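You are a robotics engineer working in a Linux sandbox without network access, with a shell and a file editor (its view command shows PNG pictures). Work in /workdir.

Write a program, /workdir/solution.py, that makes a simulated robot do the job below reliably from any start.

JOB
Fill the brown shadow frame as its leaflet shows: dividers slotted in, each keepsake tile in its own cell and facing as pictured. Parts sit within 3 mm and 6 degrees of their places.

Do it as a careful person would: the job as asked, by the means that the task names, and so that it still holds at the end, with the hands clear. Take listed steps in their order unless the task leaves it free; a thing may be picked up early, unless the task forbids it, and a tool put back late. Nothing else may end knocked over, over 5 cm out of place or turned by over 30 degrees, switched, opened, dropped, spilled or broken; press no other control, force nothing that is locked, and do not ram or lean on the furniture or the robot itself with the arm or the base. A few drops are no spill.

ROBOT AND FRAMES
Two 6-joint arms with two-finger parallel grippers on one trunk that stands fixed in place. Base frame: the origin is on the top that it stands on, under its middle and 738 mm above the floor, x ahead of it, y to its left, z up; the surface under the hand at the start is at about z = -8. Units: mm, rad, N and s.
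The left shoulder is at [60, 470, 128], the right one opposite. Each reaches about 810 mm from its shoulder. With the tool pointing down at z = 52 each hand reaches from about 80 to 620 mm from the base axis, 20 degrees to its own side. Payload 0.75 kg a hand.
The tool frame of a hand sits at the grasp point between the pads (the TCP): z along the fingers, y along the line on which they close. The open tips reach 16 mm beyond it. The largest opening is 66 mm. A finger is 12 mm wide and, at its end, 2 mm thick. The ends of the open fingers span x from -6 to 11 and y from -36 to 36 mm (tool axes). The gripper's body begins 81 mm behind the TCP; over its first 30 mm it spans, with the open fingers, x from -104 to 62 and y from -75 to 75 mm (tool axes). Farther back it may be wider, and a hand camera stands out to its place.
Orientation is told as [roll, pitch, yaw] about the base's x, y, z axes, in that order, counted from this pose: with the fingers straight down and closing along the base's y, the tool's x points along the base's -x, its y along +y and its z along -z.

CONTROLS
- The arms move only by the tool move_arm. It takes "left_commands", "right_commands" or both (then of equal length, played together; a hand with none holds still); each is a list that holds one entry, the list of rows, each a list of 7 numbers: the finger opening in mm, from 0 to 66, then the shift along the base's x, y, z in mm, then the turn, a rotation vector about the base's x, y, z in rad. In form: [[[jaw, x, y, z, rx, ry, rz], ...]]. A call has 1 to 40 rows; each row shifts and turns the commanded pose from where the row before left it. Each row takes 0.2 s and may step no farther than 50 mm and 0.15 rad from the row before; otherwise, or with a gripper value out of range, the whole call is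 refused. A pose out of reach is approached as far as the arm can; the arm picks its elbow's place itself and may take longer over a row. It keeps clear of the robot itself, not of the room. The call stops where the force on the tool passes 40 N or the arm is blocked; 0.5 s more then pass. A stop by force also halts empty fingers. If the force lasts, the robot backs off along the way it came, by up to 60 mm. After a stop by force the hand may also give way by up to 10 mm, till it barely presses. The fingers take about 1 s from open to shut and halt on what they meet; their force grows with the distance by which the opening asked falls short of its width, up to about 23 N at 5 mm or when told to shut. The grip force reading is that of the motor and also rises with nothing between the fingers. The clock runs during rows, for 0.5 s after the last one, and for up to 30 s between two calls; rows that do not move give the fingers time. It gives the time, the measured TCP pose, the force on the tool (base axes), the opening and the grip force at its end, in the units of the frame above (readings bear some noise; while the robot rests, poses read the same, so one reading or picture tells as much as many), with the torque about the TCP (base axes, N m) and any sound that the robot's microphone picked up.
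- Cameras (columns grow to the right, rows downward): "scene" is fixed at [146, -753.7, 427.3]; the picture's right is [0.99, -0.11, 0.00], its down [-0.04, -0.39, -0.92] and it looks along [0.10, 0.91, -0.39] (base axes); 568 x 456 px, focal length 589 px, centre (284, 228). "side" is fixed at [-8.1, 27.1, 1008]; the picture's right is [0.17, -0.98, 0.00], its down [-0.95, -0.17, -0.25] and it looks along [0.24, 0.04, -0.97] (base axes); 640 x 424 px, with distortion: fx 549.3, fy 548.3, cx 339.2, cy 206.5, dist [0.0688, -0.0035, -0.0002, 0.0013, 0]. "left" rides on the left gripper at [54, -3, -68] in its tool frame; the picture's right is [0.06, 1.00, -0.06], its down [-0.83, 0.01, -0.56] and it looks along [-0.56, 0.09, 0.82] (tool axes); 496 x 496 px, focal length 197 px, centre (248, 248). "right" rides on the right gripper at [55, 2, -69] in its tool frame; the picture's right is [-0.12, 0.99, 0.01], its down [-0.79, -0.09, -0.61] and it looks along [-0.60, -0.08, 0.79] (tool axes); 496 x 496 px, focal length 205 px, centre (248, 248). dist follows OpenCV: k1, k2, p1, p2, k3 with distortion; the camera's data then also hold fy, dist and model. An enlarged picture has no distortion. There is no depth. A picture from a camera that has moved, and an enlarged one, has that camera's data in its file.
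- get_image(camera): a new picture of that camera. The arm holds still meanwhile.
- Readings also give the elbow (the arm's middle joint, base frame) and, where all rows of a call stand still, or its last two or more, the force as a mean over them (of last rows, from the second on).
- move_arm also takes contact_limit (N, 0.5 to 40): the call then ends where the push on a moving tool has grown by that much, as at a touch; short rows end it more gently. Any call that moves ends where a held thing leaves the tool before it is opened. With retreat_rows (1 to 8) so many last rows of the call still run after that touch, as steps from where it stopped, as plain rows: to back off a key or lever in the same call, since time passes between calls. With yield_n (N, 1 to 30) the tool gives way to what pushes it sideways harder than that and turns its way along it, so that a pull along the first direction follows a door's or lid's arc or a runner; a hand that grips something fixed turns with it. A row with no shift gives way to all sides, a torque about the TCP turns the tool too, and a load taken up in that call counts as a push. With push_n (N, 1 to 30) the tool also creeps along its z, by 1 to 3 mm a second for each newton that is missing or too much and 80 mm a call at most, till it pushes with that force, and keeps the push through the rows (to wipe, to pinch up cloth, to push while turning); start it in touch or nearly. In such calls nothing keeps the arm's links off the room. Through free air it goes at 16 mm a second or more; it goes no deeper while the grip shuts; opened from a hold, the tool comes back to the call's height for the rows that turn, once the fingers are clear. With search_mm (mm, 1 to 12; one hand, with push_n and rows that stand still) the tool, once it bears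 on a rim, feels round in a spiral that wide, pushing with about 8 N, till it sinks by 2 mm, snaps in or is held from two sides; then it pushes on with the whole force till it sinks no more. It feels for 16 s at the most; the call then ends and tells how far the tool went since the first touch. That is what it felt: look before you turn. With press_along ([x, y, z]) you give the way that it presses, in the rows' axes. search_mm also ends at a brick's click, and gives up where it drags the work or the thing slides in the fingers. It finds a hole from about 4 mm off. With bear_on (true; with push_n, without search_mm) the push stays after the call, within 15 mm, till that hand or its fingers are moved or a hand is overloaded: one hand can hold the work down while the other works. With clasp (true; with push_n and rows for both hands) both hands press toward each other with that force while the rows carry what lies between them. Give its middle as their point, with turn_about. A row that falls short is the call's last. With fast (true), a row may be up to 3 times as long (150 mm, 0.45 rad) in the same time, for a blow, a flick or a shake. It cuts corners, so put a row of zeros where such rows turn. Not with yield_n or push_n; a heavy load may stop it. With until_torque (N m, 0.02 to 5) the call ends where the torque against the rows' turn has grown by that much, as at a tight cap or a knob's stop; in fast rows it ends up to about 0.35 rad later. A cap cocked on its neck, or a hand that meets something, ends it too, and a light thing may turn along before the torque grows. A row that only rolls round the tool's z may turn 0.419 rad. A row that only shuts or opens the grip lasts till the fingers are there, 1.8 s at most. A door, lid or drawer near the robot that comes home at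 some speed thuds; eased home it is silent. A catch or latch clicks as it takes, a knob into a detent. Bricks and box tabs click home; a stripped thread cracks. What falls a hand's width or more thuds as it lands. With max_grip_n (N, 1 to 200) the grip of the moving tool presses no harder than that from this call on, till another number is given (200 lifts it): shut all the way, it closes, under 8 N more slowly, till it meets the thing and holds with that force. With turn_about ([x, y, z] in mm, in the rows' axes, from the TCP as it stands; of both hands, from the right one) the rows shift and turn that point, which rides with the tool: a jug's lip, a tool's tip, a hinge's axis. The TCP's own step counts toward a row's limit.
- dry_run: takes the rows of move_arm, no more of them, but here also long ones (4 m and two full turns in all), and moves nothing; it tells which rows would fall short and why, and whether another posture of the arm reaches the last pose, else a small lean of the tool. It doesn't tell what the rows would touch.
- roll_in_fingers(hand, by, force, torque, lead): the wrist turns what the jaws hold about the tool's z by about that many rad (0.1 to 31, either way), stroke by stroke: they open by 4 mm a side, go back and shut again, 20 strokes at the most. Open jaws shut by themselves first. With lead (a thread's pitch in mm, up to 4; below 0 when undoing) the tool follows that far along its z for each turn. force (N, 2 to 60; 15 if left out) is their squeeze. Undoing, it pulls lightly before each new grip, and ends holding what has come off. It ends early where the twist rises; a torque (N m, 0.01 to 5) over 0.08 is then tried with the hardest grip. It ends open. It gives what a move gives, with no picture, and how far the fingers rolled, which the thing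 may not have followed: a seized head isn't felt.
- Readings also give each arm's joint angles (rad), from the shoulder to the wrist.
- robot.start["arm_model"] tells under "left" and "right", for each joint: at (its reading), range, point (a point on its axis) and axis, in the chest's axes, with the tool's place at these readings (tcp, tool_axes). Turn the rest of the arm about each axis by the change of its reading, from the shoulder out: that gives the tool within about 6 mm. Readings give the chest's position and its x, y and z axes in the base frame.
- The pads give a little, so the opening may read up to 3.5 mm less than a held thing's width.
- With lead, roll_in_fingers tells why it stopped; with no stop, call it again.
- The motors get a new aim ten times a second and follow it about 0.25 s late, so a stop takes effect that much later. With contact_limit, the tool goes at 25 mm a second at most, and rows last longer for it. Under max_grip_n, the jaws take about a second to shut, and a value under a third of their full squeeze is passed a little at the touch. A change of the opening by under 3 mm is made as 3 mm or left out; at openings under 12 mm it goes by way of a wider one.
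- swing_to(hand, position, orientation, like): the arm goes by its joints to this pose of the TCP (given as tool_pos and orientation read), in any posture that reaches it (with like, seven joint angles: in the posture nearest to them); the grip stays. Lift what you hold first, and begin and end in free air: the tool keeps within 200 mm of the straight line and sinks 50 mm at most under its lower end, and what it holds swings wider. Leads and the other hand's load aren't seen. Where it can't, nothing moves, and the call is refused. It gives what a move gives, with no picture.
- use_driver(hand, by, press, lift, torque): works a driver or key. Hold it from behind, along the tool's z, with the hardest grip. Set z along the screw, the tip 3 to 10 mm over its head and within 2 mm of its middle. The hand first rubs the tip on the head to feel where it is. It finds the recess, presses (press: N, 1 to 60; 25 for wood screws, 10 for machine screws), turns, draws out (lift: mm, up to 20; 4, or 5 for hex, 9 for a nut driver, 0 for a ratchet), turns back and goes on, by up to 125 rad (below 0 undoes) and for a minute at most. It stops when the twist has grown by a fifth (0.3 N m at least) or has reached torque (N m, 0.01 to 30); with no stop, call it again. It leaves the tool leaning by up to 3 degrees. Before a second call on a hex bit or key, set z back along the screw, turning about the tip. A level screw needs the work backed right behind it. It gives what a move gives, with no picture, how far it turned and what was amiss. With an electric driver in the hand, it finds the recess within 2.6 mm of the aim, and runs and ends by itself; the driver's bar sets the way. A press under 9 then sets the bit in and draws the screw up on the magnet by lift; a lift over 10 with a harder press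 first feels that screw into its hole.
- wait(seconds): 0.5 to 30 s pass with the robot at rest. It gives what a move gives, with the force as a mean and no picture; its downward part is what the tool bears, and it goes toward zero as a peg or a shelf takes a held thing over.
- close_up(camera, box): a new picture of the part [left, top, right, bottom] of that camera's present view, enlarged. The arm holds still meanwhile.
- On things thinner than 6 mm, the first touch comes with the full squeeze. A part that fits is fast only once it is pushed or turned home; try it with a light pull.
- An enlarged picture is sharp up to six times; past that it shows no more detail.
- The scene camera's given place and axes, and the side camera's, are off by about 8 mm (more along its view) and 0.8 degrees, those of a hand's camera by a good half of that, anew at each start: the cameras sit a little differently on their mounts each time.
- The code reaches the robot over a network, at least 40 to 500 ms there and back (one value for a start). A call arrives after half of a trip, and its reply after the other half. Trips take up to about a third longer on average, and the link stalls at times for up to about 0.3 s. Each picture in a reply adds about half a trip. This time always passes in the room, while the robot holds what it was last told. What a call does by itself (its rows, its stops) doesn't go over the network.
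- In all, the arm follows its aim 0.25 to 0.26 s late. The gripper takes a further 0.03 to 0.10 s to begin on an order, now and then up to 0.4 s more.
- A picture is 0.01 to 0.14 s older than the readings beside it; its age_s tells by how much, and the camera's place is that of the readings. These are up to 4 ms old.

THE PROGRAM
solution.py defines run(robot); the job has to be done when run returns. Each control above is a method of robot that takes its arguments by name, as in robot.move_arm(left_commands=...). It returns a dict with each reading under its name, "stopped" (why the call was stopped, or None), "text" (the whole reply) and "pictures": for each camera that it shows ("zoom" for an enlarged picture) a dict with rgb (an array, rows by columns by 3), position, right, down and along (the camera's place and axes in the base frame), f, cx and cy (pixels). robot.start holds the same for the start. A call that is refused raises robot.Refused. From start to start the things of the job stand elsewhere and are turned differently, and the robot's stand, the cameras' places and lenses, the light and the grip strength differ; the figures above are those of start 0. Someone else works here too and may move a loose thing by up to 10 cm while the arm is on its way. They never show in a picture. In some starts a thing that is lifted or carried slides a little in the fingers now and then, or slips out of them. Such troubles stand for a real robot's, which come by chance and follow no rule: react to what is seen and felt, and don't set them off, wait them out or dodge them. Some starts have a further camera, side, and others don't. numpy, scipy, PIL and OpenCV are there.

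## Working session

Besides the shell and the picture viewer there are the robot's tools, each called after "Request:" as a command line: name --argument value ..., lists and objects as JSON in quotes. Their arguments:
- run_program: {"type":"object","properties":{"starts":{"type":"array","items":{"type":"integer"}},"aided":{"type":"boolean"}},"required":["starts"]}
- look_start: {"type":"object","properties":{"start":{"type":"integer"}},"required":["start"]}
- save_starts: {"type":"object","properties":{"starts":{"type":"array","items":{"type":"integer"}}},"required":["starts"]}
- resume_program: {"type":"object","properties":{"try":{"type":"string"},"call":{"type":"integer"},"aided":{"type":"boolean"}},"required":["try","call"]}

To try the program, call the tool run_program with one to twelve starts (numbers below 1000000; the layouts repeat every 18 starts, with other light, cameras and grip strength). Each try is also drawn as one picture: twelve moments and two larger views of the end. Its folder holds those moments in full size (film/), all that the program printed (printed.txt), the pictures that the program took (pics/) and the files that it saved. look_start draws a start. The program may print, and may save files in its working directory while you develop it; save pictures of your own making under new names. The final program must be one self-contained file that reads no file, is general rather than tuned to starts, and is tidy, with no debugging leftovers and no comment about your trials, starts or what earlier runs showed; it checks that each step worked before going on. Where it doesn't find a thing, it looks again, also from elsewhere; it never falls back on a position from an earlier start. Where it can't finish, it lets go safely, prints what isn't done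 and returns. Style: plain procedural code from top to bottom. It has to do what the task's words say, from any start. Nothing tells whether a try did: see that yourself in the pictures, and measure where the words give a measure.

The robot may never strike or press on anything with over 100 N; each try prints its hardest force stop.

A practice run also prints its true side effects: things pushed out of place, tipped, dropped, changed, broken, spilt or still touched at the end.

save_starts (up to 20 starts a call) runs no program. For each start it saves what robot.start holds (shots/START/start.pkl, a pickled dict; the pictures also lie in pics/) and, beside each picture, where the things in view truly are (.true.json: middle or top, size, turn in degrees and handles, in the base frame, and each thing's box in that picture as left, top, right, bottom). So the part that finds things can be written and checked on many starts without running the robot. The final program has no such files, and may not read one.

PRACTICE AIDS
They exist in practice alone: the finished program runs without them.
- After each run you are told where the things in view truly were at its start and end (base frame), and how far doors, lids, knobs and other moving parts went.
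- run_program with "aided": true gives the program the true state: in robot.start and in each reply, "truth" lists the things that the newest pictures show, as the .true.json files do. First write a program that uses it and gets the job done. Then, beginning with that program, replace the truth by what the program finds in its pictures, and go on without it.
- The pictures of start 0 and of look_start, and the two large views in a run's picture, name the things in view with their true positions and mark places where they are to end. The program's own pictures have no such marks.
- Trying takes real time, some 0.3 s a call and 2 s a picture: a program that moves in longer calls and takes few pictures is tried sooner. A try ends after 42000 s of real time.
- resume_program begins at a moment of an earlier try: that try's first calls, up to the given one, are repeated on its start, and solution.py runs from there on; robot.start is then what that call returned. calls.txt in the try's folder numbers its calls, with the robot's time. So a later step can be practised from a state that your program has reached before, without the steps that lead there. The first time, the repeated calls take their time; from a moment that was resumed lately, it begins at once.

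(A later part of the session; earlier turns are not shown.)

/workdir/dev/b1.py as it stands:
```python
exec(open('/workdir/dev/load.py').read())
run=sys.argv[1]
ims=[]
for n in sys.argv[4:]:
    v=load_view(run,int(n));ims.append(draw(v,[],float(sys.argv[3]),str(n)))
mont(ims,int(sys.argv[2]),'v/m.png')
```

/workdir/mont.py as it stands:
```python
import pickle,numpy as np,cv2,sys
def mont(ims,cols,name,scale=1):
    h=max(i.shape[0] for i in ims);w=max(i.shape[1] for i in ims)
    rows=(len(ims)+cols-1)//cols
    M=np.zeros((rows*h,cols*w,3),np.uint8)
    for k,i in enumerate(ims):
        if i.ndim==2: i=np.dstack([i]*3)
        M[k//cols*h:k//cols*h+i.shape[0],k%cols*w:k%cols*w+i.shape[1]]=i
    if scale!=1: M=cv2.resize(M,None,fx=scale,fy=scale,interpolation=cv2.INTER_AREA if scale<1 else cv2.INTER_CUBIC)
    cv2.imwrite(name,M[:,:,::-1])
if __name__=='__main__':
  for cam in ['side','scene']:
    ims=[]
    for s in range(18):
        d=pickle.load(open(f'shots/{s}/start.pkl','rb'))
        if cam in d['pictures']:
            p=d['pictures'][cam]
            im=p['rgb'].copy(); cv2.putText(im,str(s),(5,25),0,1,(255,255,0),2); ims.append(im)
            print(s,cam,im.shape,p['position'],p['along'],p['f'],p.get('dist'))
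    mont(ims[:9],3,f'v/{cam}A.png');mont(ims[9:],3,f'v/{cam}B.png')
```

View /workdir/v/m.png

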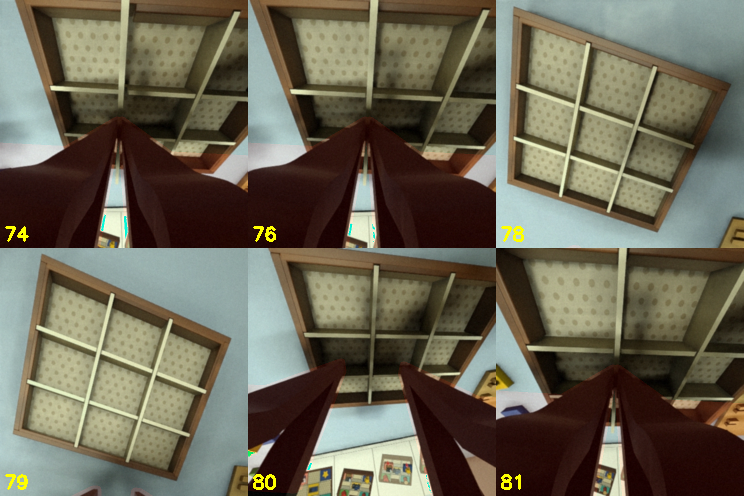

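```bash
cd /workdir && cat runs/044_start62/log.txt | cut -c1-160 | sed -n 20,175p
```

```text
calibrated [2.55 2.83 1.61 1.41 0.8  1.83 1.6  1.66 2.04 1.57 1.77 1.13 1.95 1.67 2.16 2.47] [185.48 -28.85  -3.6 ] 172.39831737364568 183.11342847837923 [array
way round 488.08408469004223 172.39831737364568
leaflet [0.57, 0.57, 0.08, 0.08]
plan [0.13 0.08 0.15 0.16 0.17] heart0/0 spool2/0 truck4/0 photo6/0 star8/0
relocate stand 29 0.782486617565155 0.9174107142857143 [-5.84 -5.23 -0.48 -0.03  0.04  1.14]
  divider long False 51 0.93 605 [309.72 215.61  13.95]
  divider long False 43 0.93 433 [270.62 209.7   14.63]
  divider short False 41 0.94 297 [392.42 238.47  13.36]
  divider short False 41 0.86 456 [330.06 224.79  13.83]
  divider short True 24 0.24 437 [469.65 182.45  -1.56]
== pick stroke left 0.3 [38.21  9.3   1.  ] 9
hover 32 0.97 104 [ 1.35 -0.58 -0.56  0.03 -0.22  0.5 ]
  stroke 6 [ 1.1 -0.8  3.9] 57 57.1 [ 1.01 -0.41 -0.87  0.2  -0.15  0.05] 
  stroke 13 [ 1.4 -2.9  7.8] 57 57.1 [ 1.36 -0.28 -0.76  0.2   0.02 -0.25] 
  stroke 17 [ 2.1 -1.3 14.7] 57 56.9 [ 1.73 -0.28 -0.6   0.21  0.28 -0.7 ] 
  stroke 20 [ 2.4 -1.1 15.5] 57 56.8 [ 1.83 -0.31 -0.65  0.21  0.39 -0.67] 
  stroke 21 [-0.6  1.4 21.5] 52 51.4 [ 2.76  1.57 -0.44  0.4   0.71 -1.19] 
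  stroke 21 [-2.1  2.8 22.1] 47 49.6 [ 2.98  3.91 -0.11  0.48  0.66 -1.86] 
  stroke 20 [-3.5  3.2 23.2] 42 44.6 [ 2.75  4.66 -0.25  0.26  0.66 -1.69] 
  stroke 19 [-3.5  4.7 24.3] 38 38.9 [ 2.62  4.12  0.25  0.34  0.62 -1.62] 
  stroke 17 [-2.4  6.2 22.9] 33 35.0 [ 2.7   4.53 -0.15  0.52  0.94 -1.95] 
  stroke 16 [-1.9  5.2 22. ] 28 31.0 [ 2.18  4.3   0.09  0.46  0.74 -1.91] 
  stroke 15 [-2.   5.7 24.5] 24 25.6 [ 2.56  4.14  0.24  0.7   0.75 -1.5 ] 
  stroke 13 [-3.6  6.4 24.6] 20 20.2 [ 2.03  3.24  0.44  0.66  0.69 -1.22] 
  stroke end [-3.6  6.4 24.6] 20.2 
  eased [-0.3  0.3 -0.5] [ 4.56 10.25 -0.27 -1.79  1.13 -0.15] 
  up 
relocate stand 33 0.7595866322517395 0.9198218262806236 [ 2.06 -1.15 -0.03 -0.04  0.   -3.54]
  divider long False 49 0.91 580 [309.99 219.87  13.71]
  divider long False 45 0.88 609 [274.6  180.18  14.04]
  divider short False 41 0.9 387 [331.07 227.63  13.43]
  divider short False 28 0.93 345 [394.07 237.57  12.51]
== pick long left 0.3 [ -3.7    0.    24.79   0.     0.   180.  ]
hover 36 0.97 236 [ 0.89 -1.41  0.45  0.02  0.04  0.1 ]
shut 2.2 3.0 [ 0.18 -0.78  0.31  0.01  0.01 -0.  ]
  stand stays? 0.93 0.97
    frame 38 0.94 405 [-0.58  0.77 -0.14  0.11 -0.19  0.01]
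    frame 39 1.0 318 [-0.11  0.03 -0.1  -0.05  0.   -0.01]
    frame 40 0.79 608 [-9.6   2.68 -3.19  0.4   0.58 -1.08]
    hold 39 [0.67 0.71] 491 [-0.43 -0.02  0.17 -0.01 -0.27  0.05]
  sight [-0.64  0.09 26.87  0.   -0.5  -0.21] held [-0.68 -0.02  0.48 -0.01  0.02  0.05]
  peck (0, 0) 3 [-0.17  0.17 23.91  0.14 -0.01 -0.13]
    frame 41 0.99 274 [ 0.13  0.01 -0.03 -0.03 -0.04  0.06]
    frame 42 0.95 604 [-9.77  2.86 -3.3   0.59  0.56 -1.12]
    hold 41 [0.72 0.73] 492 [0.02 0.06 0.31 0.17 0.06 0.05]
  sight [-0.02  0.06 15.92  0.3   0.09 -0.08] held [-0.68 -0.02  0.48 -0.01  0.02  0.05]
  sink 0 [-0.19  0.56  7.72  0.25  0.08 -0.03] [-0.1  0.1  1. ]
  sink 0 [0.08 0.5  0.91 0.23 0.1  0.04] [ 0.9 -0.2  1.7]
    frame 43 0.98 662 [ 0.77 -1.21  0.08 -0.01  0.04  0.03]
    frame 44 0.92 746 [ 0.39  0.77  0.01 -0.14 -0.05  0.02]
seated? long 43 [0.97 0.97 0.97 0.97] [ 0.36  0.47 -0.53  0.7   0.2  -0.02]
== pick stroke left 0.3 [42.97  9.3   1.  ] 8
hover 45 0.72 105 [ 1.44  1.58 -0.25 -0.04  0.01  0.32]
  stroke 6 [0.  0.  6.5] 52 52.9 [-0.2  -0.65 -1.5   0.23 -0.18 -0.3 ] 
  stroke 11 [ 2.3 -0.6 10.4] 52 53.0 [ 0.07 -0.53 -1.36  0.2  -0.02 -0.54] 
  stroke 15 [-0.2 -1.6 12.4] 52 52.9 [ 0.19 -0.55 -1.3   0.2  -0.02 -0.54] 
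  stroke 18 [ 2.  -0.1 16.5] 52 53.0 [ 0.43 -0.4  -1.25  0.18  0.05 -0.92] 
  stroke 19 [ 0.5  1.2 20.5] 48 47.0 [ 1.25  1.29 -0.95  0.4   0.05 -1.32] 
  stroke 19 [-2.5  4.8 23.2] 43 45.4 [ 1.59  3.89 -0.74  0.22  0.6  -2.32] 
  stroke 18 [-2.6  5.9 26.6] 38 40.4 [ 1.82  5.15 -0.89  0.12  0.39 -1.92] 
  stroke 15 [-2.7  6.  22.4] 33 35.5 [ 1.86  5.13 -0.53  0.14  0.59 -2.22] 
  stroke 14 [-2.8  4.3 21.6] 28 30.6 [ 2.16  5.07 -0.43  0.52  0.41 -2.23] 
  stroke 14 [-3.   6.7 22.2] 24 26.4 [ 2.04  5.19 -0.21  0.63  0.37 -1.93] 
  stroke 13 [-2.9  6.2 21.8] 20 20.0 [ 0.18  3.19  0.01  0.73  0.17 -1.48] 
  stroke end [-2.9  6.2 21.8] 20.0 
  eased [ 0.6 -0.3 -0.7] [ 2.5   7.26 -0.91 -1.23  0.61 -0.29] 
  up 
relocate stand 46 0.739023745059967 0.911504424778761 [ 3.35  1.27  0.08  0.03 -0.06 -1.64]
  divider long False 51 0.87 613 [310.41 191.27  14.27]
  divider short False 41 0.92 320 [390.36 237.59  12.97]
  divider short True 36 0.97 476 [332.15 230.25   6.01]
== pick long left 0.3 [ -3.7    0.    24.79   0.     0.   180.  ]
hover 49 0.97 130 [ 3.23 -1.1   1.57 -0.03  0.16  0.09]
shut 2.2 3.0 [-0.04 -0.58 -0.32  0.01 -0.   -0.  ]
  stand stays? 0.92 0.98
    frame 51 0.98 390 [-0.7   1.89 -0.01 -0.31 -0.05 -0.03]
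    frame 52 0.98 312 [-0.16 -0.12 -0.05  0.06 -0.01  0.  ]
    frame 53 0.94 648 [-8.24  2.49 -4.38  0.85  0.47 -0.99]
    hold 52 [0.65 0.73] 502 [-3.59  0.09 -0.39  0.2  -0.13  0.05]
  sight [-4.51 -0.71 26.    0.05  0.    0.48] held [-3.54  0.09 -0.71  0.2  -0.14  0.05]
  peck (0, 0) 2 [ 0.16  0.09 24.68  0.13 -0.17 -0.03]
    frame 54 0.97 261 [ 0.05  0.2  -0.    0.02  0.   -0.03]
    frame 55 0.95 701 [-8.29  2.22 -4.31  0.76  0.44 -0.93]
    hold 54 [0.75 0.75] 485 [ 0.03 -0.   -0.01  0.04 -0.02 -0.02]
  sight [ 0.68 -0.42 15.04  0.16 -0.14  0.07] held [-3.54  0.09 -0.71  0.2  -0.14  0.05]
  sink 0 [ 0.09  0.3   8.16  0.21 -0.08  0.06] [ 1.2 -1.2  0.6]
  sink 0 [ 0.46 -0.05  0.85  0.08 -0.12  0.25] [ 0.6 -0.5  0.9]
    frame 56 0.98 615 [ 0.93 -1.73  0.52  0.01  0.22 -0.01]
    frame 57 0.92 732 [ 0.34  0.49 -0.42  0.13 -0.23  0.05]
seated? long 56 [0.97 0.97 0.97 0.97] [ 0.54 -0.13 -0.03 -0.47  0.03  0.13]
== pick short left 0.1 [ -3.7    0.    24.79   0.     0.   180.  ]
hover 58 0.96 185 [ 0.4   0.05  1.15 -0.    0.01  0.38]
shut 2.2 3.0 [-0.03  0.8  -0.54 -0.    0.    0.  ]
  stand stays? 0.92 0.89
    frame 60 0.95 529 [-1.33  0.68 -0.23  0.48 -0.2   0.1 ]
    frame 61 0.95 342 [-0.01  0.33 -0.18 -0.17  0.17  0.  ]
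    frame 62 0.91 650 [-8.34 -3.52  2.88 -0.49 -0.36 -0.84]
    hold 61 [0.36 0.54] 388 [ 0.18 -0.03  1.55 -0.13 -0.12  0.05]
  sight [ 0.36  0.77 29.08  0.24  0.19 -0.12] held [ 0.19 -0.03  1.01 -0.13 -0.07  0.05]
  peck (0, 0) 3 [ 0.53  0.05 23.91  0.24 -0.16  0.04]
    frame 63 0.92 230 [-0.09  0.06  0.   -0.13 -0.08  0.03]
    frame 64 0.89 697 [-8.28 -3.61  2.88 -0.37 -0.26 -0.89]
    hold 63 [0.52 0.5 ] 360 [-0.35 -0.12  0.95 -0.25  0.86  0.02]
  sight [ 0.14  0.23 16.29  0.17  0.03  0.04] held [ 0.19 -0.03  1.01 -0.13 -0.07  0.05]
  sink 0 [0.51 0.5  8.51 0.01 0.05 0.18] [ 0.  -1.4  1.1]
  sink 0 [ 0.72  0.42  1.35  0.22 -0.06  0.12] [ 0.2 -0.4  2.2]
  sink 1 [-0.19  0.34  0.44  0.1  -0.01  0.13] [ 0.6 -0.6  6.4]
    frame 65 0.96 657 [ 1.91 -1.42  0.19  0.05 -0.1   0.13]
    frame 66 0.94 734 [ 0.16 -0.15  0.28  0.19  0.15 -0.13]
seated? short 65 [0.89 0.89 0.9  0.91] [-0.31  0.16  0.31 -0.69  0.15 -0.07]
== pick short left 1.0 [-36.94  12.2   11.23  -0.   125.51 129.02]
hover 67 0.94 171 [ 1.16  1.06 -2.49 -0.02  0.61 -0.06]
  pressing [ 0.5 -0.1  1. ] [-0.58 -1.28  1.19]
  pressing [-0.7 -0.3  4.7] [-0.57 -1.17  0.59]
shut 21.1 21.9 [-1.05 -0.79 -0.59  0.   -0.    0.  ]
    hold 68 [0.3  0.26] 153 [-0.45 -1.17 -0.2  -2.06  0.23 -0.45]
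  offered 69 0.7 199 [-2.07 -1.27  1.03 -5.55  0.08 -1.03]
hover 70 0.95 194 [ 0.    0.92 -0.76  0.41  0.35  0.04]
shut 2.2 3.0 [ 0.16 -0.26  0.67  0.    0.   -0.  ]
    frame 71 0.53 590 [-0.5  -0.37 -0.46 -0.32 -0.06 -0.19]
relocate frame 72 0.5125041604042053 0.45620022753128553 [ 0.31  0.38  0.4   0.08  0.45 -0.11]
relocate frame 73 0.30613791942596436 0.390832328106152 [ 0.4   0.18  0.1   0.15  0.17 -0.09]
relocate frame 74 0.5038709044456482 0.2765957446808511 [ -8.14 -19.31   4.05  -0.06   0.36   7.59]
set down True [340.79  -0.85  -4.13]
  divider short False 41 0.95 419 [339.59  -1.39   5.42]
== pick short right 0.1 [ 3.7   0.   24.79  0.    0.    0.  ]
hover 80 1.0 96 [ 0.11 -1.12  0.85 -0.01 -0.07 -0.08]
shut 2.2 3.0 [-0.53  1.03 -0.97 -0.    0.   -0.  ]
    frame 81 0.5 604 [-0.99  0.17 -0.4  -0.18 -0.07 -0.18]
relocate frame 82 0.493452250957489 0.4470588235294118 [ 0.13  0.43  0.09  0.09  0.24 -0.18]
relocate frame 83 0.3126477897167206 0.37897310513447435 [ 0.29  0.01  0.57  0.14  0.29 -0.06]
relocate frame 84 0.4899985194206238 0.423728813559322 [ 0.27  0.19 -0.27  0.14  0.9  -0.2 ]
set down True [339.48   0.14  -3.8 ]
  divider short False 41 0.84 594 [338.01  -0.42   8.65]
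== pick short left 0.6 [ -3.7    0.    24.79   0.     0.   180.  ]
hover 90 0.8 140 [ 0.91 -1.8   0.08 -0.06 -0.08  0.16]
shut 2.2 3.0 [-0.77  0.1  -1.22 -0.   -0.   -0.  ]
    frame 91 0.38 537 [-2.95  1.03  3.96  0.5   0.12  0.3 ]
relocate frame 92 0.4907689094543457 0.46096256684491976 [ 0.13  0.92  1.24  0.08  0.28 -0.18]
relocate frame 93 0.4811328649520874 0.40540540540540543 [ 0.64  0.57 -0.03 -0.03  0.24  0.03]
relocate frame 94 0.4255351424217224 0.4936034115138593 [-0.06  1.06  1.88  0.07  0.91 -0.17]
set down True [339.25  -0.6    1.62]
  divider short False 41 0.98 412 [337.52  -1.29   5.88]
== pick short left 2.0 [ -3.7    0.    24.79   0.     0.   180.  ]
hover 100 1.0 97 [-1.09 -1.19  1.04 -0.01  0.08  0.03]
shut 2.2 3.0 [-0.23 -0.51  0.27  0.    0.   -0.01]
    frame 101 0.37 557 [-1.82  0.69  0.8   0.25  0.19  0.11]
relocate frame 102 0.49615705013275146 0.44384449244060475 [ 0.03  0.97  1.71  0.16  0.4  -0.15]
relocate frame 103 0.4760585129261017 0.40210843373493976 [ 0.82  0.87 -0.56  0.04  0.1  -0.01]
relocate frame 104 0.42747601866722107 0.48136315228966986 [-0.22  1.05  1.61  0.07  0.88 -0.18]
set down True [338.85  -0.28  -3.98]
  divider short False 41 0.83 593 [337.13   0.87   6.94]
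== pick short right 2.5 [ 3.7   0.   24.79  0.    0.    0.  ]
hover 110 0.82 141 [ 0.16 -1.35  0.12 -0.01  0.06 -0.11]
shut 2.2 3.0 [-0.73 -0.16 -1.17  0.   -0.01 -0.  ]
    frame 111 0.5 600 [-0.83 -0.17 -0.58 -0.14 -0.12 -0.16]
```

```bash
cd /workdir && cat dev/load.py dev/head.py; python3 dev/b1.py runs/044_start62 3 0.7 65 66 71 72 73 74
```

```text
import glob,sys
sys.path[:0]=['/workdir','/workdir/dev']
from mont import mont
for f in sorted(glob.glob('/workdir/src/*.py')):
    exec(compile(open(f).read(),f,'exec'))
    if '10_' in f: exec(open('/workdir/dev/head.py').read())
def log(*a): print(*a)
def shapefit(groups,maker,par,sps=(8,5,3,2,1.2,.8),doubt=(5,5,5,.1,.1,.1)):
    names=list(par)
    E=lambda sh:np.vstack([p['edges'] for p in sh])[:,:3]
    for sp in sps:
        H=np.eye(len(names))*sp*sp*2;b=np.zeros(len(names));rs=[]
        sh=maker(**par);P0=E(sh);dP=[(E(maker(**{**par,k:par[k]+1e-6}))-P0)/1e-6 for k in names]
        for vs,th,others in groups:
            th['shape']=sh;th.update(fit(vs,th,others,doubt,sp));A=[];B=[];Y=[]
            for v in vs:
                t=edge_terms(v,th,others,sp)
                if not t: continue
                P,g,off,q=t;idx=v['kept']
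                w=q*np.exp(-.5*(off/sp)**2);ws=w.sum(1);y=(w*off).sum(1)/(ws+1e-9);wt=np.sqrt(ws/(ws+.15));R=th['pose'][:3,:3]
                A.append(np.c_[g@R,np.cross(P-th['pose'][:3,3],g)@R]*wt[:,None]);Y.append(y*wt)
                B.append(np.stack([((x[idx]@R.T*th['scale'])*g).sum(1) for x in dP],1)*wt[:,None])
            if not A: continue
            A=np.vstack(A+[np.diag(1/np.array(doubt))]);B=np.vstack(B+[np.zeros((6,len(names)))]);Y=np.concatenate(Y+[np.zeros(6)])
            B-=A@np.linalg.lstsq(A,B,rcond=None)[0]
            H+=B.T@B;b+=B.T@Y;rs.append(th['score'])
        x=np.linalg.solve(H,b)
        for k,d in zip(names,x): par[k]+=d
    print(np.round(rs,2),{k:round(float(v),2) for k,v in par.items()})
    return par
KN={'long divider':'long','short divider':'short','thread spool tile':'spool','heart tile':'heart','toy truck tile':'truck','star tile':'star','photo block tile':'photo','divider stand':'stand','shadow frame':'frame','frame leaflet':'leaflet'}
RUNS=sorted(glob.glob('/workdir/runs/019_*')+glob.glob('/workdir/runs/020_*'))
def data(run):
    arms,fr,V,T=pickle.load(open(run+'/log.pkl','rb'))
    def lv(n,cal=True):
        v=load_view(run,n);a=arms[v['arm']]
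        if cal: v['pose']=forward(a,v['q']+a['offset'])[0]@a['mount']
        return v
    TT={}
    for t in T: TT.setdefault(KN.get(t['name']),[]).append(t)
    return arms,fr,{KN.get(k,k):[lv(n) for n in v] for k,v in V.items()},TT,lv
def load_world(run,n):
    f=[f for f in sorted(glob.glob(run+'/worlds/*.pkl')) if int(f[-7:-4])<=n][-1]
    return pickle.load(open(f,'rb'))
class Fake:
    def __init__(s,n): s.start=pickle.load(open(f'/workdir/shots/{n}/start.pkl','rb'))
import pickle, time
STAT=[]
np.set_printoptions(suppress=True,linewidth=200,precision=2)
def log(*a): print(*a,file=open('log.txt','a'))
def draw(v,things,k=1.5,text=None):
    im=np.clip(v['image'],0,255).astype(np.uint8);im[v['clear']==0,0]+=25
    im=cv2.resize(im,None,fx=k,fy=k,interpolation=cv2.INTER_CUBIC)
    for i,th in enumerate(things):
        P,n,d=visible_edges(v,th,[o for o in things if o is not th])
        for u in (pixels(v,P)+.5)*k-.5: cv2.circle(im,(int(u[0]*16),int(u[1]*16)),16,[(0,255,0),(255,0,255),(0,255,255)][min(i,2)],-1,cv2.LINE_AA,4)
    if text: cv2.putText(im,text,(4,im.shape[0]-8),0,.6,(255,255,0),2)
    return im
NV=[0]
def keep_view(view,picture):
    import os
    os.makedirs('views',exist_ok=True);NV[0]+=1;view['n']=NV[0]
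    pickle.dump(dict(view,image=cv2.imencode('.jpg',picture['rgb'],[cv2.IMWRITE_JPEG_QUALITY,97,cv2.IMWRITE_JPEG_SAMPLING_FACTOR,cv2.IMWRITE_JPEG_SAMPLING_FACTOR_444])[1],clear=cv2.imencode('.png',view['clear'])[1]),open(f'views/{NV[0]:03d}.pkl','wb'))
def load_view(run,n):
    v=pickle.load(open(f'{run}/views/{n:03d}.pkl','rb'))
    v['image']=cv2.GaussianBlur(cv2.imdecode(v['image'],1).astype(np.float32),(0,0),.8);v['clear']=cv2.imdecode(v['clear'],0);return v
STEPS=[]
def d6(a,b=np.eye(4)):
    d=inv(b)@a;return np.r_[d[:3,3],np.degrees(rotvec(d[:3,:3]))]
def save(name,v,things,k=1.5): cv2.imwrite(name+'.jpg',draw(v,things,k,name)[:,:,::-1])
def summary():
    L=open('log.txt').read().split('\n');o=[]
    for l in L:
        if l.startswith('== pick'): o.append(' '+l.split()[2][:2]+l.split()[3][0].upper())
        elif l.startswith('  peck'): o.append('.')
        elif l.startswith('  sink') and l.split()[1]!='0': o.append('~')
        elif l.startswith('set down'): o.append('v')
        elif l.startswith('relocate'): o.append('r')
        elif l.startswith('seated?'): o.append('?')
        elif l[:3] in('STO','DRY','HEA'): o.append('['+l[:40]+']')
    print(''.join(o)[:600],'pics',NV[0],'cpu',round(time.process_time()))
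def dump(world,extra=None):
    import os,copy
    os.makedirs('worlds',exist_ok=True)
    arms=list(world['arms'].values());keep=[(a['robot'],a['lens']) for a in arms]
    for a in arms: a['robot']=None;a['lens']=dict(a['lens'],rgb=np.zeros(np.shape(a['lens']['rgb'])[:2]+(0,)))
    pickle.dump((world,extra),open(f'worlds/{NV[0]:03d}.pkl','wb'))
    for a,k in zip(arms,keep): a['robot'],a['lens']=k
def resume(robot,path):
    world,extra=pickle.load(open(path,'rb'))
    for a in world['arms'].values(): a['robot']=robot
    return world,extra
def truth(robot,cam='scene',key='divider'):
    r=robot.get_image(camera=cam)
    return [(t['name'][:9],t['centre'],t['yaw'],t['tilt']) for t in r.get('truth',[]) if key in t['name']]
def TR(arm): return ''
```

View /workdir/v/m.png

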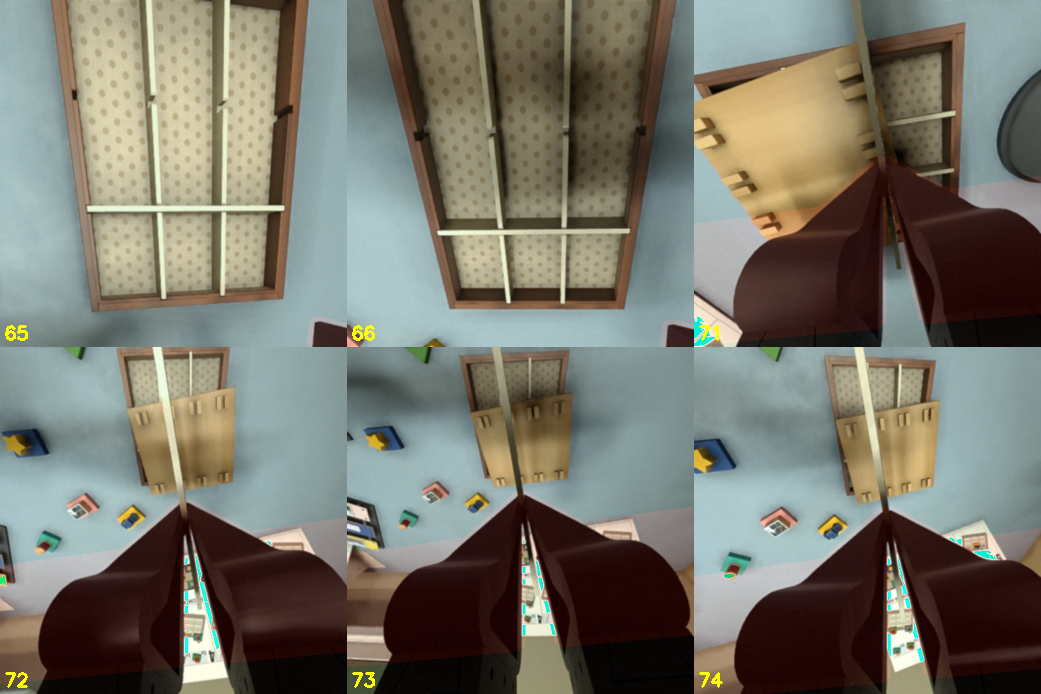

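```bash
cd /workdir && python3 dev/b1.py runs/044_start62 3 0.8 47 58 67 68 69 70
```

```text
(no output)
```

View /workdir/v/m.png

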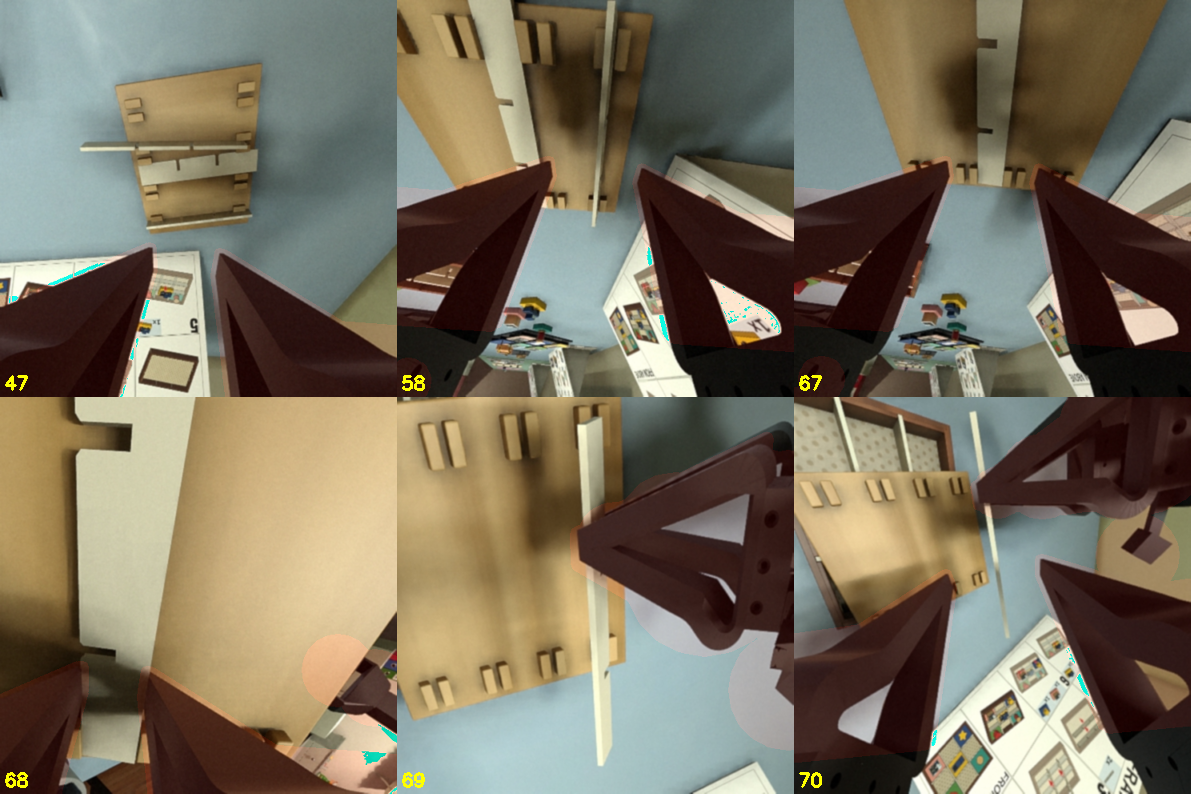

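```bash
cd /workdir && cat src/70_grips.py src/65_finding.py
```

```text
# ---------------------------------------------------------------- choosing a grip

GRIP_DEPTH, HOVER = 13.0, 32.0
QUARTER = np.pi / 2
STAR_POINTS = QUARTER + np.arange(5) * 0.4 * np.pi
# Where each part can be pinched: x, y, the direction in which the fingers close, the width there, and a cost.
PINCHES = {"long": [(x, 0, QUARTER, 3, abs(x) / 25) for x in (0, -15, 15, -40, 40)],
           "short": [(x, 0, QUARTER, 3, abs(x) / 20) for x in (0, -7, 7, -42, 42)],
           "spool": [(0, 0, angle, 22, abs(np.sin(2 * angle)) / 3) for angle in np.arange(4) * np.pi / 4],
           "heart": [(0, 5.8, 0, 30.7, 0), (0, 0.5, QUARTER, 26, 1.5)],
           "star": [(2.6 * np.cos(angle), 2.6 * np.sin(angle) - 1.45, angle, 28, 0) for angle in STAR_POINTS],
           "photo": [(0, 0, 0, 33.7, 0), (0, 0, QUARTER, 25.7, 0)],
           "truck": [(-1, 0, QUARTER, 17.3, 0)]}


def pinch_pose(place, closing, tilt):
    """The tool pose with the fingertips at a place, leaning about the level line along which they close."""
    return shift(*place) @ spin(0, 0, closing - QUARTER) @ spin(0, tilt, 0) @ pose(DOWN, 0) @ shift(-PAD_X, 0, -TIP_Z)


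def hand_room(things, tool, opening, closing=True):
    """How far the fingers, with the room that they close on, and the rest of the hand stay from the edges of these things."""
    edges = np.vstack([apply(inv(tool) @ placement(thing), part["edges"][:, :3]) for thing in things for part in thing["shape"]])
    x, y, back = edges[:, 0] - PAD_X, np.abs(edges[:, 1]) - opening / 2, TIP_Z - edges[:, 2]
    gaps = [x - 5 - 0.195 * back, -x - 5 - 0.365 * back, y - 1.7 - 0.44 * back, 2 - 3 * back] + [0.1 * back - y] * (not closing)
    return np.max(gaps, axis=0).min(), (norm(edges[::4, None] - HAND[4:, :3], axis=2) - HAND[4:, 3]).min()


def pose_cost(world, arm, part, tool, opening):
    """How awkward it is to grip or let go of a part with the tool there; infinite where that can't be done."""
    above = shift(0, 0, HOVER) @ tool
    room = min(clearance(world, tool), clearance(world, above))
    q = joints_for(arm, tool) if room > 6 else None
    if q is None or any(joints_for(arm, off) is None for off in (shift(0, 0, 8) @ above, tool @ shift(0, 0, -HOVER - 12))):
        return np.inf
    fingers, body = hand_room(others_of(world, part), tool, opening)
    body = min(body, (apply(tool, HAND[2:, :3])[:, 2] - HAND[2:, 3]).min() - world["table"])
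    tight = [(5 - fingers) / 2, (12 - body) / 4, (25 - room) / 12, (0.9 - q[2]) / 0.2, (0.8 - q[4]) / 0.3, (abs(q[5]) - 1.8) / 0.7]
    return np.sum(np.maximum(tight, 0) ** 2) + 0.1 * abs(q[5]) if body > 3 else np.inf


def staleness(world, tool):
    """A cost for tool poses like those that have been tried in vain for this step."""
    return sum(1.5 * np.exp(-norm(difference(tool, tried) / np.repeat((40, 3), 3))) for tried in world["tried"])


def underside(part):
    """The plane that a flat or leaning divider rests on, as a pose in its own frame."""
    roll, half = np.arctan2(-part["pose"][2, 1], part["pose"][2, 2]), DIVIDER_HEIGHT * part["scale"] / 2
    return shift(0, 0, half) @ spin(roll, 0, 0) @ shift(0, 0, -half * abs(np.cos(roll)) - 1.5)


def pinches_of(part):
    """Tool poses on a part, each with the width that it pinches and a cost. A flat divider is pinched by its edges."""
    scale, kind = part["scale"], part["kind"]
    level, spots = shift(0, 0, TILE_HEIGHTS.get(kind, DIVIDER_HEIGHT) * scale - GRIP_DEPTH), PINCHES[kind]
    if is_flat(part):
        level, width = underside(part) @ shift(0, 0, -2), np.abs(part["pose"][2, 1:3]) @ (DIVIDER_HEIGHT, 3)
        spots = [(end * x, 0, QUARTER, width, abs(HALF_LENGTH[kind] - 17 - x) / 20)
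                 for end in (-1, 1) for x in np.arange(HALF_LENGTH[kind] - 7, 20, -7)]
    return [(level @ pinch_pose((x * scale, y * scale, 0), closing + flip, tilt), width * scale, cost + 4 * abs(tilt))
            for (x, y, closing, width, cost), flip, tilt in itertools.product(spots, (0, np.pi), (0, -0.25, 0.25, -0.5, 0.5))]


def grip_options(world, part, arms=None):
    """The ways in which the arms can grip a part, the easiest first."""
    options = []
    for arm, (grip, width, cost) in itertools.product(arms or world["arms"].values(), pinches_of(part)):
        tool, opening = part["pose"] @ grip, width + (10 if part["kind"] in HALF_LENGTH else 16)
        cost += pose_cost(world, arm, part, tool, opening) + staleness(world, tool)
        if np.isfinite(cost):
            options.append(dict(arm=arm, part=part, grip=grip, width=width, opening=opening, cost=cost))
    return sorted(options, key=lambda option: option["cost"])


def best_move(world, options, places):
    """Of these grips and these places for the part, the pair that suits best, or None."""
    best, least = None, np.inf
    for option, place in itertools.product(sorted(options, key=lambda option: option["cost"]), places):
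        if option["cost"] < least:
            arm, tool = option["arm"], place @ option["grip"]
            cost = option["cost"] + pose_cost(world, arm, option["part"], tool, option["width"])
            if cost < least and joints_for(arm, shift(0, 0, RIM + HOVER) @ tool) is not None:
                best, least = dict(option, place=place, cost=cost), cost
    return best


def room_at(things, points):
    """How far points on the table lie from these things."""
    bare = np.ones((900, 1200), np.uint8)
    for thing in things:
        cv2.fillConvexPoly(bare, cv2.convexHull((corners(thing)[:, 1::-1] + (600, 200)).astype(np.int32)), 0)
    return sample(cv2.distanceTransform(bare, cv2.DIST_L2, 3), np.array(points)[..., 1::-1] + (600, 200))


def free_places(world, part):
    """Upright poses for a part on the bare table, those nearest to the middle of both arms' reach first."""
    spine = np.outer(np.linspace(-1, 1, 9), (HALF_LENGTH.get(part["kind"], 8), 0, 0))
    places = [shift(x, y, world["table"]) @ spin(0, 0, yaw)
              for x, y, yaw in grid(range(130, 400, 30), range(-240, 241, 30), QUARTER * np.arange(4))]
    rooms = room_at(others_of(world, part) + [world["leaflet"]], [apply(place, spine) for place in places]).min(1)
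    places = [place for place, room in zip(places, rooms) if room > 42]
    return sorted(places, key=lambda place: norm((place[:2, 3] - (220, 0)) * (0.5, 1)))


def hands_gap(arm, tool, other_tool):
    return gap_between(balls(arm, joints_for(arm, tool)), balls(arm["other"], joints_for(arm["other"], other_tool)))


def plan_taking(world, giving, seats):
    """Where the other hand can take a flat divider over by its faces, and by which grip, so as to reach a seat. Or None."""
    giver, part, taker = giving["arm"], giving["part"], giving["arm"]["other"]
    for x, turn in itertools.product((220, 170, 280), (0, np.pi)):
        meeting = shift(x, 0, world["table"] + 130) @ spin(-taker["side"] * np.pi / 4, 0, 0) @ spin(0, 0, turn)
        if pose_cost(world, giver, part, meeting @ giving["grip"], 0) < 4:
            options = [option for option in grip_options(world, dict(part, pose=meeting), [taker])
                       if hands_gap(giver, meeting @ giving["grip"], meeting @ option["grip"]) > 12]
            taking = best_move(world, [dict(option, part=part, meeting=meeting) for option in options], seats)
            if taking:
                return taking
    return None


def slotted_ends(world, part):
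    """Those ends of an upright divider that run through a slot of the stand: a pose with x pointing out, and how far out."""
    ends = []
    for turn in (np.eye(4), HALF_TURN):
        end = part["pose"] @ turn @ shift(HALF_LENGTH[part["kind"]] * part["scale"], 0, 0)
        local = inv(placement(world["stand"])) @ end
        x, y = local[:2, 3]
        at_blocks = y + np.tan(yaw_of(local)) * (np.copysign(SLOT_X, x) - x)
        if abs(at_blocks % SLOT_PITCH - SLOT_PITCH / 2) < 4.5 and abs(x) > SLOT_X:
            ends.append((end, abs(x)))
    return ends


def is_jammed(world, part):
    """Whether a divider runs askew through a slot of the stand, or has been seen to lift the stand."""
    if part["kind"] not in HALF_LENGTH or is_flat(part) or not lies_over(middle_of(part), world["stand"], 0):
        return False
    askew = 0.075 < abs(np.sin(yaw_of(part["pose"]) - yaw_of(world["stand"]["pose"]))) < 0.15
    return (askew and any(reach > SLOT_X + 5 for _, reach in slotted_ends(world, part))) or any(
        same_place(part, other) for other in world["stuck"])


def straddle(anchor, pusher, flip, tilt):
    """The tool pose with a fingertip at each of two points."""
    y = flip * unit(pusher - anchor)
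    x = unit(np.cross(y, (0, 0, -1)))
    return pose(np.c_[x, y, np.cross(x, y)], (anchor + pusher) / 2) @ spin(0, tilt, 0) @ shift(-PAD_X, 0, -TIP_Z)


def plan_strokes(world, part):
    """Ways for one fingertip to brace on a block of the stand while the other pushes a jammed divider's end into the slot."""
    plans, neighbours = [], [thing for thing in others_of(world, part) if thing is not world["stand"]]
    for arm, (end, reach), side, flip in itertools.product(world["arms"].values(), slotted_ends(world, part), (-1, 1), (-1, 1)):
        brace = max((SLOT_X - 10 - reach) * part["scale"], -55)
        anchor = apply(end, (brace, 9.3 * side, 1))
        pushers = apply(end, np.linspace((8, 0, 9), (brace + 15, 0, 10.5), max(2, int(-brace / 5))))
        steps = [(straddle(anchor, pusher, flip, -0.085 - 0.215 * flip * side), norm(pusher - anchor)) for pusher in pushers]
        cost = sum(pose_cost(world, arm, part, tool, -OPEN) + max(0, 6 - hand_room(neighbours, tool, span, False)[0]) ** 2
                   for tool, span in (steps[0], steps[-1])) + staleness(world, steps[0][0])
        if np.isfinite(cost):
            steps = [(inv(part["pose"]) @ tool, span) for tool, span in steps]
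            plans.append(dict(arm=arm, part=part, grip=steps[0][0], opening=steps[0][1], cost=cost, steps=steps,
                              anchor=apply(inv(part["pose"]), anchor)))
    return plans
# ---------------------------------------------------------------- finding the things

ON_TABLE = (4, 4, 1.5, 0.006, 0.006, 0.06)
CELL = np.array([57.1, 45.1])
TABLE_PLACES = grid(np.linspace(50, 490, 4), np.linspace(-370, 370, 6))
TWELVE_TURNS = np.arange(12) * np.pi / 12
SURVEY = [(270, 190, 420, 200), (200, 190, 260, 270), (140, 190, 90, 200), (190, 150, 230, 0)]
USUAL_POSTURES = [(STAND_HEIGHT, False), (0, False), (0, True)]
ALL_POSTURES = USUAL_POSTURES + [(STAND_HEIGHT, True), (16, True), (RIM, True)]


def others_of(world, thing):
    return [other for other in [world["frame"], world["stand"]] + world["loose"] if other and other is not thing]


def lies_over(point, thing, margin):
    """Whether a point lies over the frame or the stand, or within a margin round it."""
    half = corners(dict(thing, pose=np.eye(4))).max(0)
    return bool(np.all(np.abs(apply(inv(thing["pose"]), point))[:2] < half[:2] + margin))


def square_round(point, half):
    return point + half * grid((-1, 1), (-1, 1), (0,))


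def survey(world):
    """Pictures of the whole table from both hands, from other places each time."""
    views, change = [], world["surveys"] % 3
    world["surveys"] += 1
    for arm, (x, y, target_x, target_y) in itertools.product(world["arms"].values(), SURVEY):
        eye = np.array([x + 8 * change, (y - 45 * change) * arm["side"], 370 - 15 * change])
        if park(world, arm["other"]) and travel(world, arm, facing(arm, eye, (target_x, target_y * arm["side"], 0), 0)):
            views.append(look(arm))
    return views


def find_frame(world):
    """Find the frame and calibrate the arms on it. Gives the survey's views as calibrated, or None."""
    views = survey(world)
    for guess in spot(views, make_thing("frame", shift(0, 0, world["table"]), 1.0), TABLE_PLACES, TWELVE_TURNS, 7):
        view = visit(world, square_round(guess["pose"][:3, 3], 150), (-30, 0, 340))
        found = view and locate([view], guess, [], np.repeat((20, 0.08), 3), 60, 0.25)
        log("frame", guess["likeness"], found and found["score"])  # DEV
        if found and found["score"] > 0.7 and found["count"] > 300:
            world["frame"] = calibrate(world, dict(guess, pose=levelled(world, found["pose"])))
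            break
    if not world["frame"]:
        return None
    world["table"], world["scale"] = world["frame"]["pose"][2, 3], world["frame"]["scale"]
    for view in views:
        arm = world["arms"][view["arm"]]
        view["pose"] = forward(arm, view["q"] + arm["offset"])[0] @ arm["mount"]
    return views


def levelled(world, where):
    return shift(*where[:2, 3], world["table"]) @ spin(0, 0, yaw_of(where))


def relocate(world, thing, arms=None):
    """Measure the frame or the stand anew; it may have been pushed aside."""
    for offset in ((-20, 0, 330), (-70, 70, 330), (-70, -70, 330)):
        view = visit(world, square_round(thing["pose"][:3, 3], 190), offset, arms=arms)
        guess = dict(thing, pose=levelled(world, thing["pose"]))
        for guess in distinct(scan(view, guess, [], 120, np.linspace(-0.9, 0.9, 15), 5), 3) if view else []:
            found = locate([view], guess, [], ON_TABLE, 10, 0.1)
            log("relocate", thing["kind"], view["n"], guess["likeness"], found["score"], d6(found["pose"], thing["pose"]))  # DEV
            if found["score"] > 0.5 and found["count"] > 150:
                thing["pose"] = found["pose"]
                return True
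    return False


def find_stand(world, views):
    stand = make_thing("stand", shift(0, 0, world["table"]), world["scale"])
    return next((guess for guess in spot(views, stand, TABLE_PLACES, TWELVE_TURNS, 7) if relocate(world, guess)), None)


def find_leaflet(world, views):
    foot = make_thing("leaflet foot", shift(0, 0, world["table"]), 1.0)
    guesses = spot(views, foot, grid((330, 470), np.linspace(-220, 370, 5)), np.linspace(-2.3, -0.8, 16), 7)
    fits = [locate(views, make_thing("leaflet", guess["pose"], 1.0), [], (15, 15, 2, 0.01, 0.01, 0.1), 45, 0.1) for guess in guesses]
    log("leaflet", [round(found["score"], 2) for found in fits])  # DEV
    return max((found for found in fits if found["score"] > 0.25), key=lambda found: found["score"], default=None)


def tile_top(kind):
    """A grid of points on a tile as seen from straight above, and their colours."""
    eye = np.array([0, 0, 1e5])
    ways = unit(grid(np.arange(-24, 24.1, 0.5), np.arange(-18, 18.1, 0.5), (0,)) - eye)
    depth, colour = cast([make_thing(kind, np.eye(4), 1.0)], eye, ways)
    return (eye + ways * depth[:, None]).reshape(97, 73, 3), colour.reshape(97, 73, 3)


def same_way(first, second, points):
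    """Above 0 where the keepsake faces the same way in two pictures of a tile's top, below 0 where it is turned round."""
    keepsake = np.maximum(points, points[::-1, ::-1])[..., 2] > BASE_HEIGHT + 1
    inner = cv2.erode(keepsake.astype(np.uint8), np.ones((7, 7))) > 0
    a, b = (cv2.GaussianBlur(tones(picture) - tones(picture[::-1, ::-1]), (0, 0), 2) for picture in (first, second))
    return float(unit(a[inner].ravel()) @ unit(b[inner].ravel()))


def read_plan(view, plan):
    """Each tile's place in the frame and its picture, in the leaflet's order: row by row from the top."""
    def drawn(points):
        return sample(view["image"], pixels(view, apply(placement(plan), points * (1, 1, 0))))

    paper = np.median(drawn(grid(range(-80, 81, 8), (-82, 82), (0,))[None])[0], axis=0)
    seats = [shift(*(CELL * (i, j)), FLOOR) for j in (1, 0, -1) for i in (1, 0, -1)]
    costs, readings = np.zeros((len(seats), len(BASE_COLOURS))), {}
    for (row, seat), (column, kind) in itertools.product(enumerate(seats), enumerate(BASE_COLOURS)):
        points, colours = tile_top(kind)
        seat = seat @ HALF_TURN if same_way(drawn(apply(seat, points)), colours, points) < -0.1 else seat
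        picture = drawn(apply(seat, points)) * PAPER / paper
        costs[row, column] = norm(tones(picture) - tones(colours), axis=2).mean()
        readings[row, column] = kind, dict(seat=seat, picture=picture)
    chosen = linear_sum_assignment(costs)
    log("plan", costs[chosen], *[f"{readings[k][0]}{k[0]}/{yaw_of(readings[k][1]['seat']):.0f}" for k in zip(*chosen)])  # DEV
    return dict(readings[key] for key in zip(*chosen)) if costs[chosen].max() < 0.45 else None


def read_leaflet(world):
    """Look closely at the leaflet's picture from above and read it. None if it can't be made out."""
    leaflet = world["leaflet"]["pose"]
    plan = make_thing("plan", leaflet @ PLAN, PLAN_SCALE)
    paper = [backdrop(plan["pose"] @ shift(0, 0, -80), PAPER)]
    for offset in ((0, -200, 220), (70, -220, 170)):
        view = visit(world, corners(plan), leaflet[:3, :3] @ offset, 22)
        found = view and locate([view], plan, paper, (15, 15, 15, 0.1, 0.1, 0.1), 25, 0.06, plan["pose"])
        reading = found and found["score"] > 0.65 and read_plan(view, found)
        if reading:
            return reading
    return None


def spot_tile(world, views, kind):
    return spot(views, make_thing(kind, shift(0, 0, world["table"]), world["scale"]), TABLE_PLACES, TWELVE_TURNS, 2.5)


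def fit_tile(world, view, guess):
    """The tile near a guess in a close view: on the table, or level or askew on the frame or the stand."""
    fixed, place = [world["frame"], world["stand"]], guess["pose"][:3, 3]
    fits, rests = [], (0, 12, RIM) if any(lies_over(place, thing, 25) for thing in fixed) else (0,)
    for rest in rests:
        tile = dict(guess, pose=shift(*place[:2], world["table"] + rest))
        leans = [(0, 0), (0.4, 0), (-0.4, 0), (0, 0.35), (0, -0.35)] if rest == 12 else [(0, 0)]
        for tile, lean in itertools.product(distinct(scan(view, tile, [], 35, np.arange(36) * np.pi / 18, 1.5), 1), leans):
            tile = dict(tile, pose=tile["pose"] @ shift(0, 0, 18) @ spin(*lean, 0) @ shift(0, 0, -18))
            fits.append(locate([view], tile, [], (8, 8, 10, 0.2, 0.2, 0.1) if rest else ON_TABLE, 5, 0.15))
        if fits and fits[0]["score"] > 0.7:
            break
    return max(fits, key=lambda found: found["score"], default=None)


def inspect_tile(world, guess):
    """The tile as measured from close by, facing as the leaflet's picture of it does. None if it isn't there."""
    points, drawn = tile_top(guess["kind"])[0], world["plan"][guess["kind"]]["picture"]
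    best, surest = None, -1
    for offset in ((-50, 0, 255), (-40, 110, 240), (-40, -110, 240)):
        view = visit(world, square_round(middle_of(guess), 42), offset)
        tile = view and fit_tile(world, view, guess)
        log("tile", guess["kind"], view and view["n"], tile and (round(tile["score"], 2), tile["count"], d6(tile["pose"])))  # DEV
        if not tile or tile["score"] < 0.5 or tile["count"] < 80:
            break
        ways = [tile, locate([view], dict(tile, pose=tile["pose"] @ HALF_TURN), [], ON_TABLE, 3, 0.05)]
        tops = [sample(view["image"], pixels(view, apply(placement(way), points))) for way in ways]
        merits = [3 * way["score"] + same_way(top, drawn, points) for way, top in zip(ways, tops)]
        log("  facing", np.array(merits))  # DEV
        if np.ptp(merits) > surest:
            guess = best = ways[int(np.argmax(merits))]
            surest = np.ptp(merits)
        if surest > 0.7 or guess["kind"] == "spool":
            break
    return best


def find_tile(world, kind):
    """Look for a tile where it was last seen, then all over the table."""
    guesses = [thing for thing in world["loose"] if thing["kind"] == kind]
    world["loose"] = [thing for thing in world["loose"] if thing["kind"] != kind]
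    for again in range(3):
        for guess in spot_tile(world, survey(world), kind) if again else guesses:
            tile = inspect_tile(world, make_thing(kind, guess["pose"], world["scale"]))
            if tile:
                world["loose"].append(tile)
                return [tile]
    return []


def dividers_in(world, views, place, postures):
    """The loose dividers that two views show round a place. A posture is a height to rest on, and whether flat or not."""
    scale, frame, stand, found = world["scale"], world["frame"], world["stand"], []
    seen = [divider for rest, flat in postures
            for divider in distinct(stripes(views, np.r_[place[:2], world["table"] + rest * scale], flat, scale), 6)]
    for divider in sorted(seen, key=lambda divider: -divider["likeness"]):
        starts = [divider["pose"]] + [divider["pose"] @ shift(0, 0, DIVIDER_HEIGHT * scale) @ spin(np.pi, 0, 0)] * is_flat(divider)
        middle, lifted = middle_of(divider), divider["pose"][2, 3] > world["table"] + 4
        if is_flat(divider):
            borne = lifted == any(lies_over(middle, thing, 40 * lifted) for thing in (stand, frame))
        else:
            borne = lifted == lies_over(middle, stand, 1) and not lies_over(middle, frame, 3)
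        if not borne or any(same_place(divider, other) for other in found):
            continue
        axes = shift(*middle_of(divider)) @ spin(0, 0, yaw_of(divider["pose"]))
        doubt = (4, 4, 3, 0.04, 0.04 if is_flat(divider) else 0.01, 0.05)
        if is_flat(divider) and lifted:
            starts = [axes @ spin(roll, 0, 0) @ inv(axes) @ start for start in starts for roll in (0, -0.35, 0.35)]
            doubt = (4, 4, 5, 0.15, 0.08, 0.05)
        best = max((locate(views, dict(divider, pose=start), [stand, frame] + found, doubt, (8, 2), 0.01, axes) for start in starts),
                   key=lambda fitted: fitted["score"] ** 3 * fitted["count"])
        log("  divider", best["kind"], is_flat(best), round(best["likeness"]), round(best["score"], 2), best["count"], middle_of(best))  # DEV
        if best["score"] > 0.5 and best["count"] > 150:
            found.append(best)
    return found


def find_dividers(world, kind):
    """The loose dividers of a kind. It looks where one was let go or lost; while none is known, at the stand and elsewhere."""
    def known(sure):
        return [thing for thing in world["loose"] if thing["kind"] == kind and thing["sure"] == sure]

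    lost = [middle_of(thing)[:2] for thing in known(False)]
    if lost:
        relocate(world, world["stand"])
    places = lost + [world["stand"]["pose"][:2, 3], world["frame"]["pose"][:2, 3]] + list(grid((130, 330), (340, 170, 0, -200)))
    for number, place in enumerate(places):
        if number >= len(lost) and known(True):
            break
        area = square_round(np.r_[place, world["table"] + 15], 135)
        views = [visit(world, area, offset, 0) for offset in ((-70, -25, 300), (70, 25, 300))]
        if all(views):
            found = dividers_in(world, views, place, ALL_POSTURES if lost or number else USUAL_POSTURES)
            elsewhere = [thing for thing in world["loose"] if thing["kind"] in BASE_COLOURS or (
                norm(middle_of(thing)[:2] - place) > 90 and not any(same_place(thing, other) for other in found))]
            world["loose"] = elsewhere + [dict(divider, sure=True) for divider in found]
    return known(True)
```

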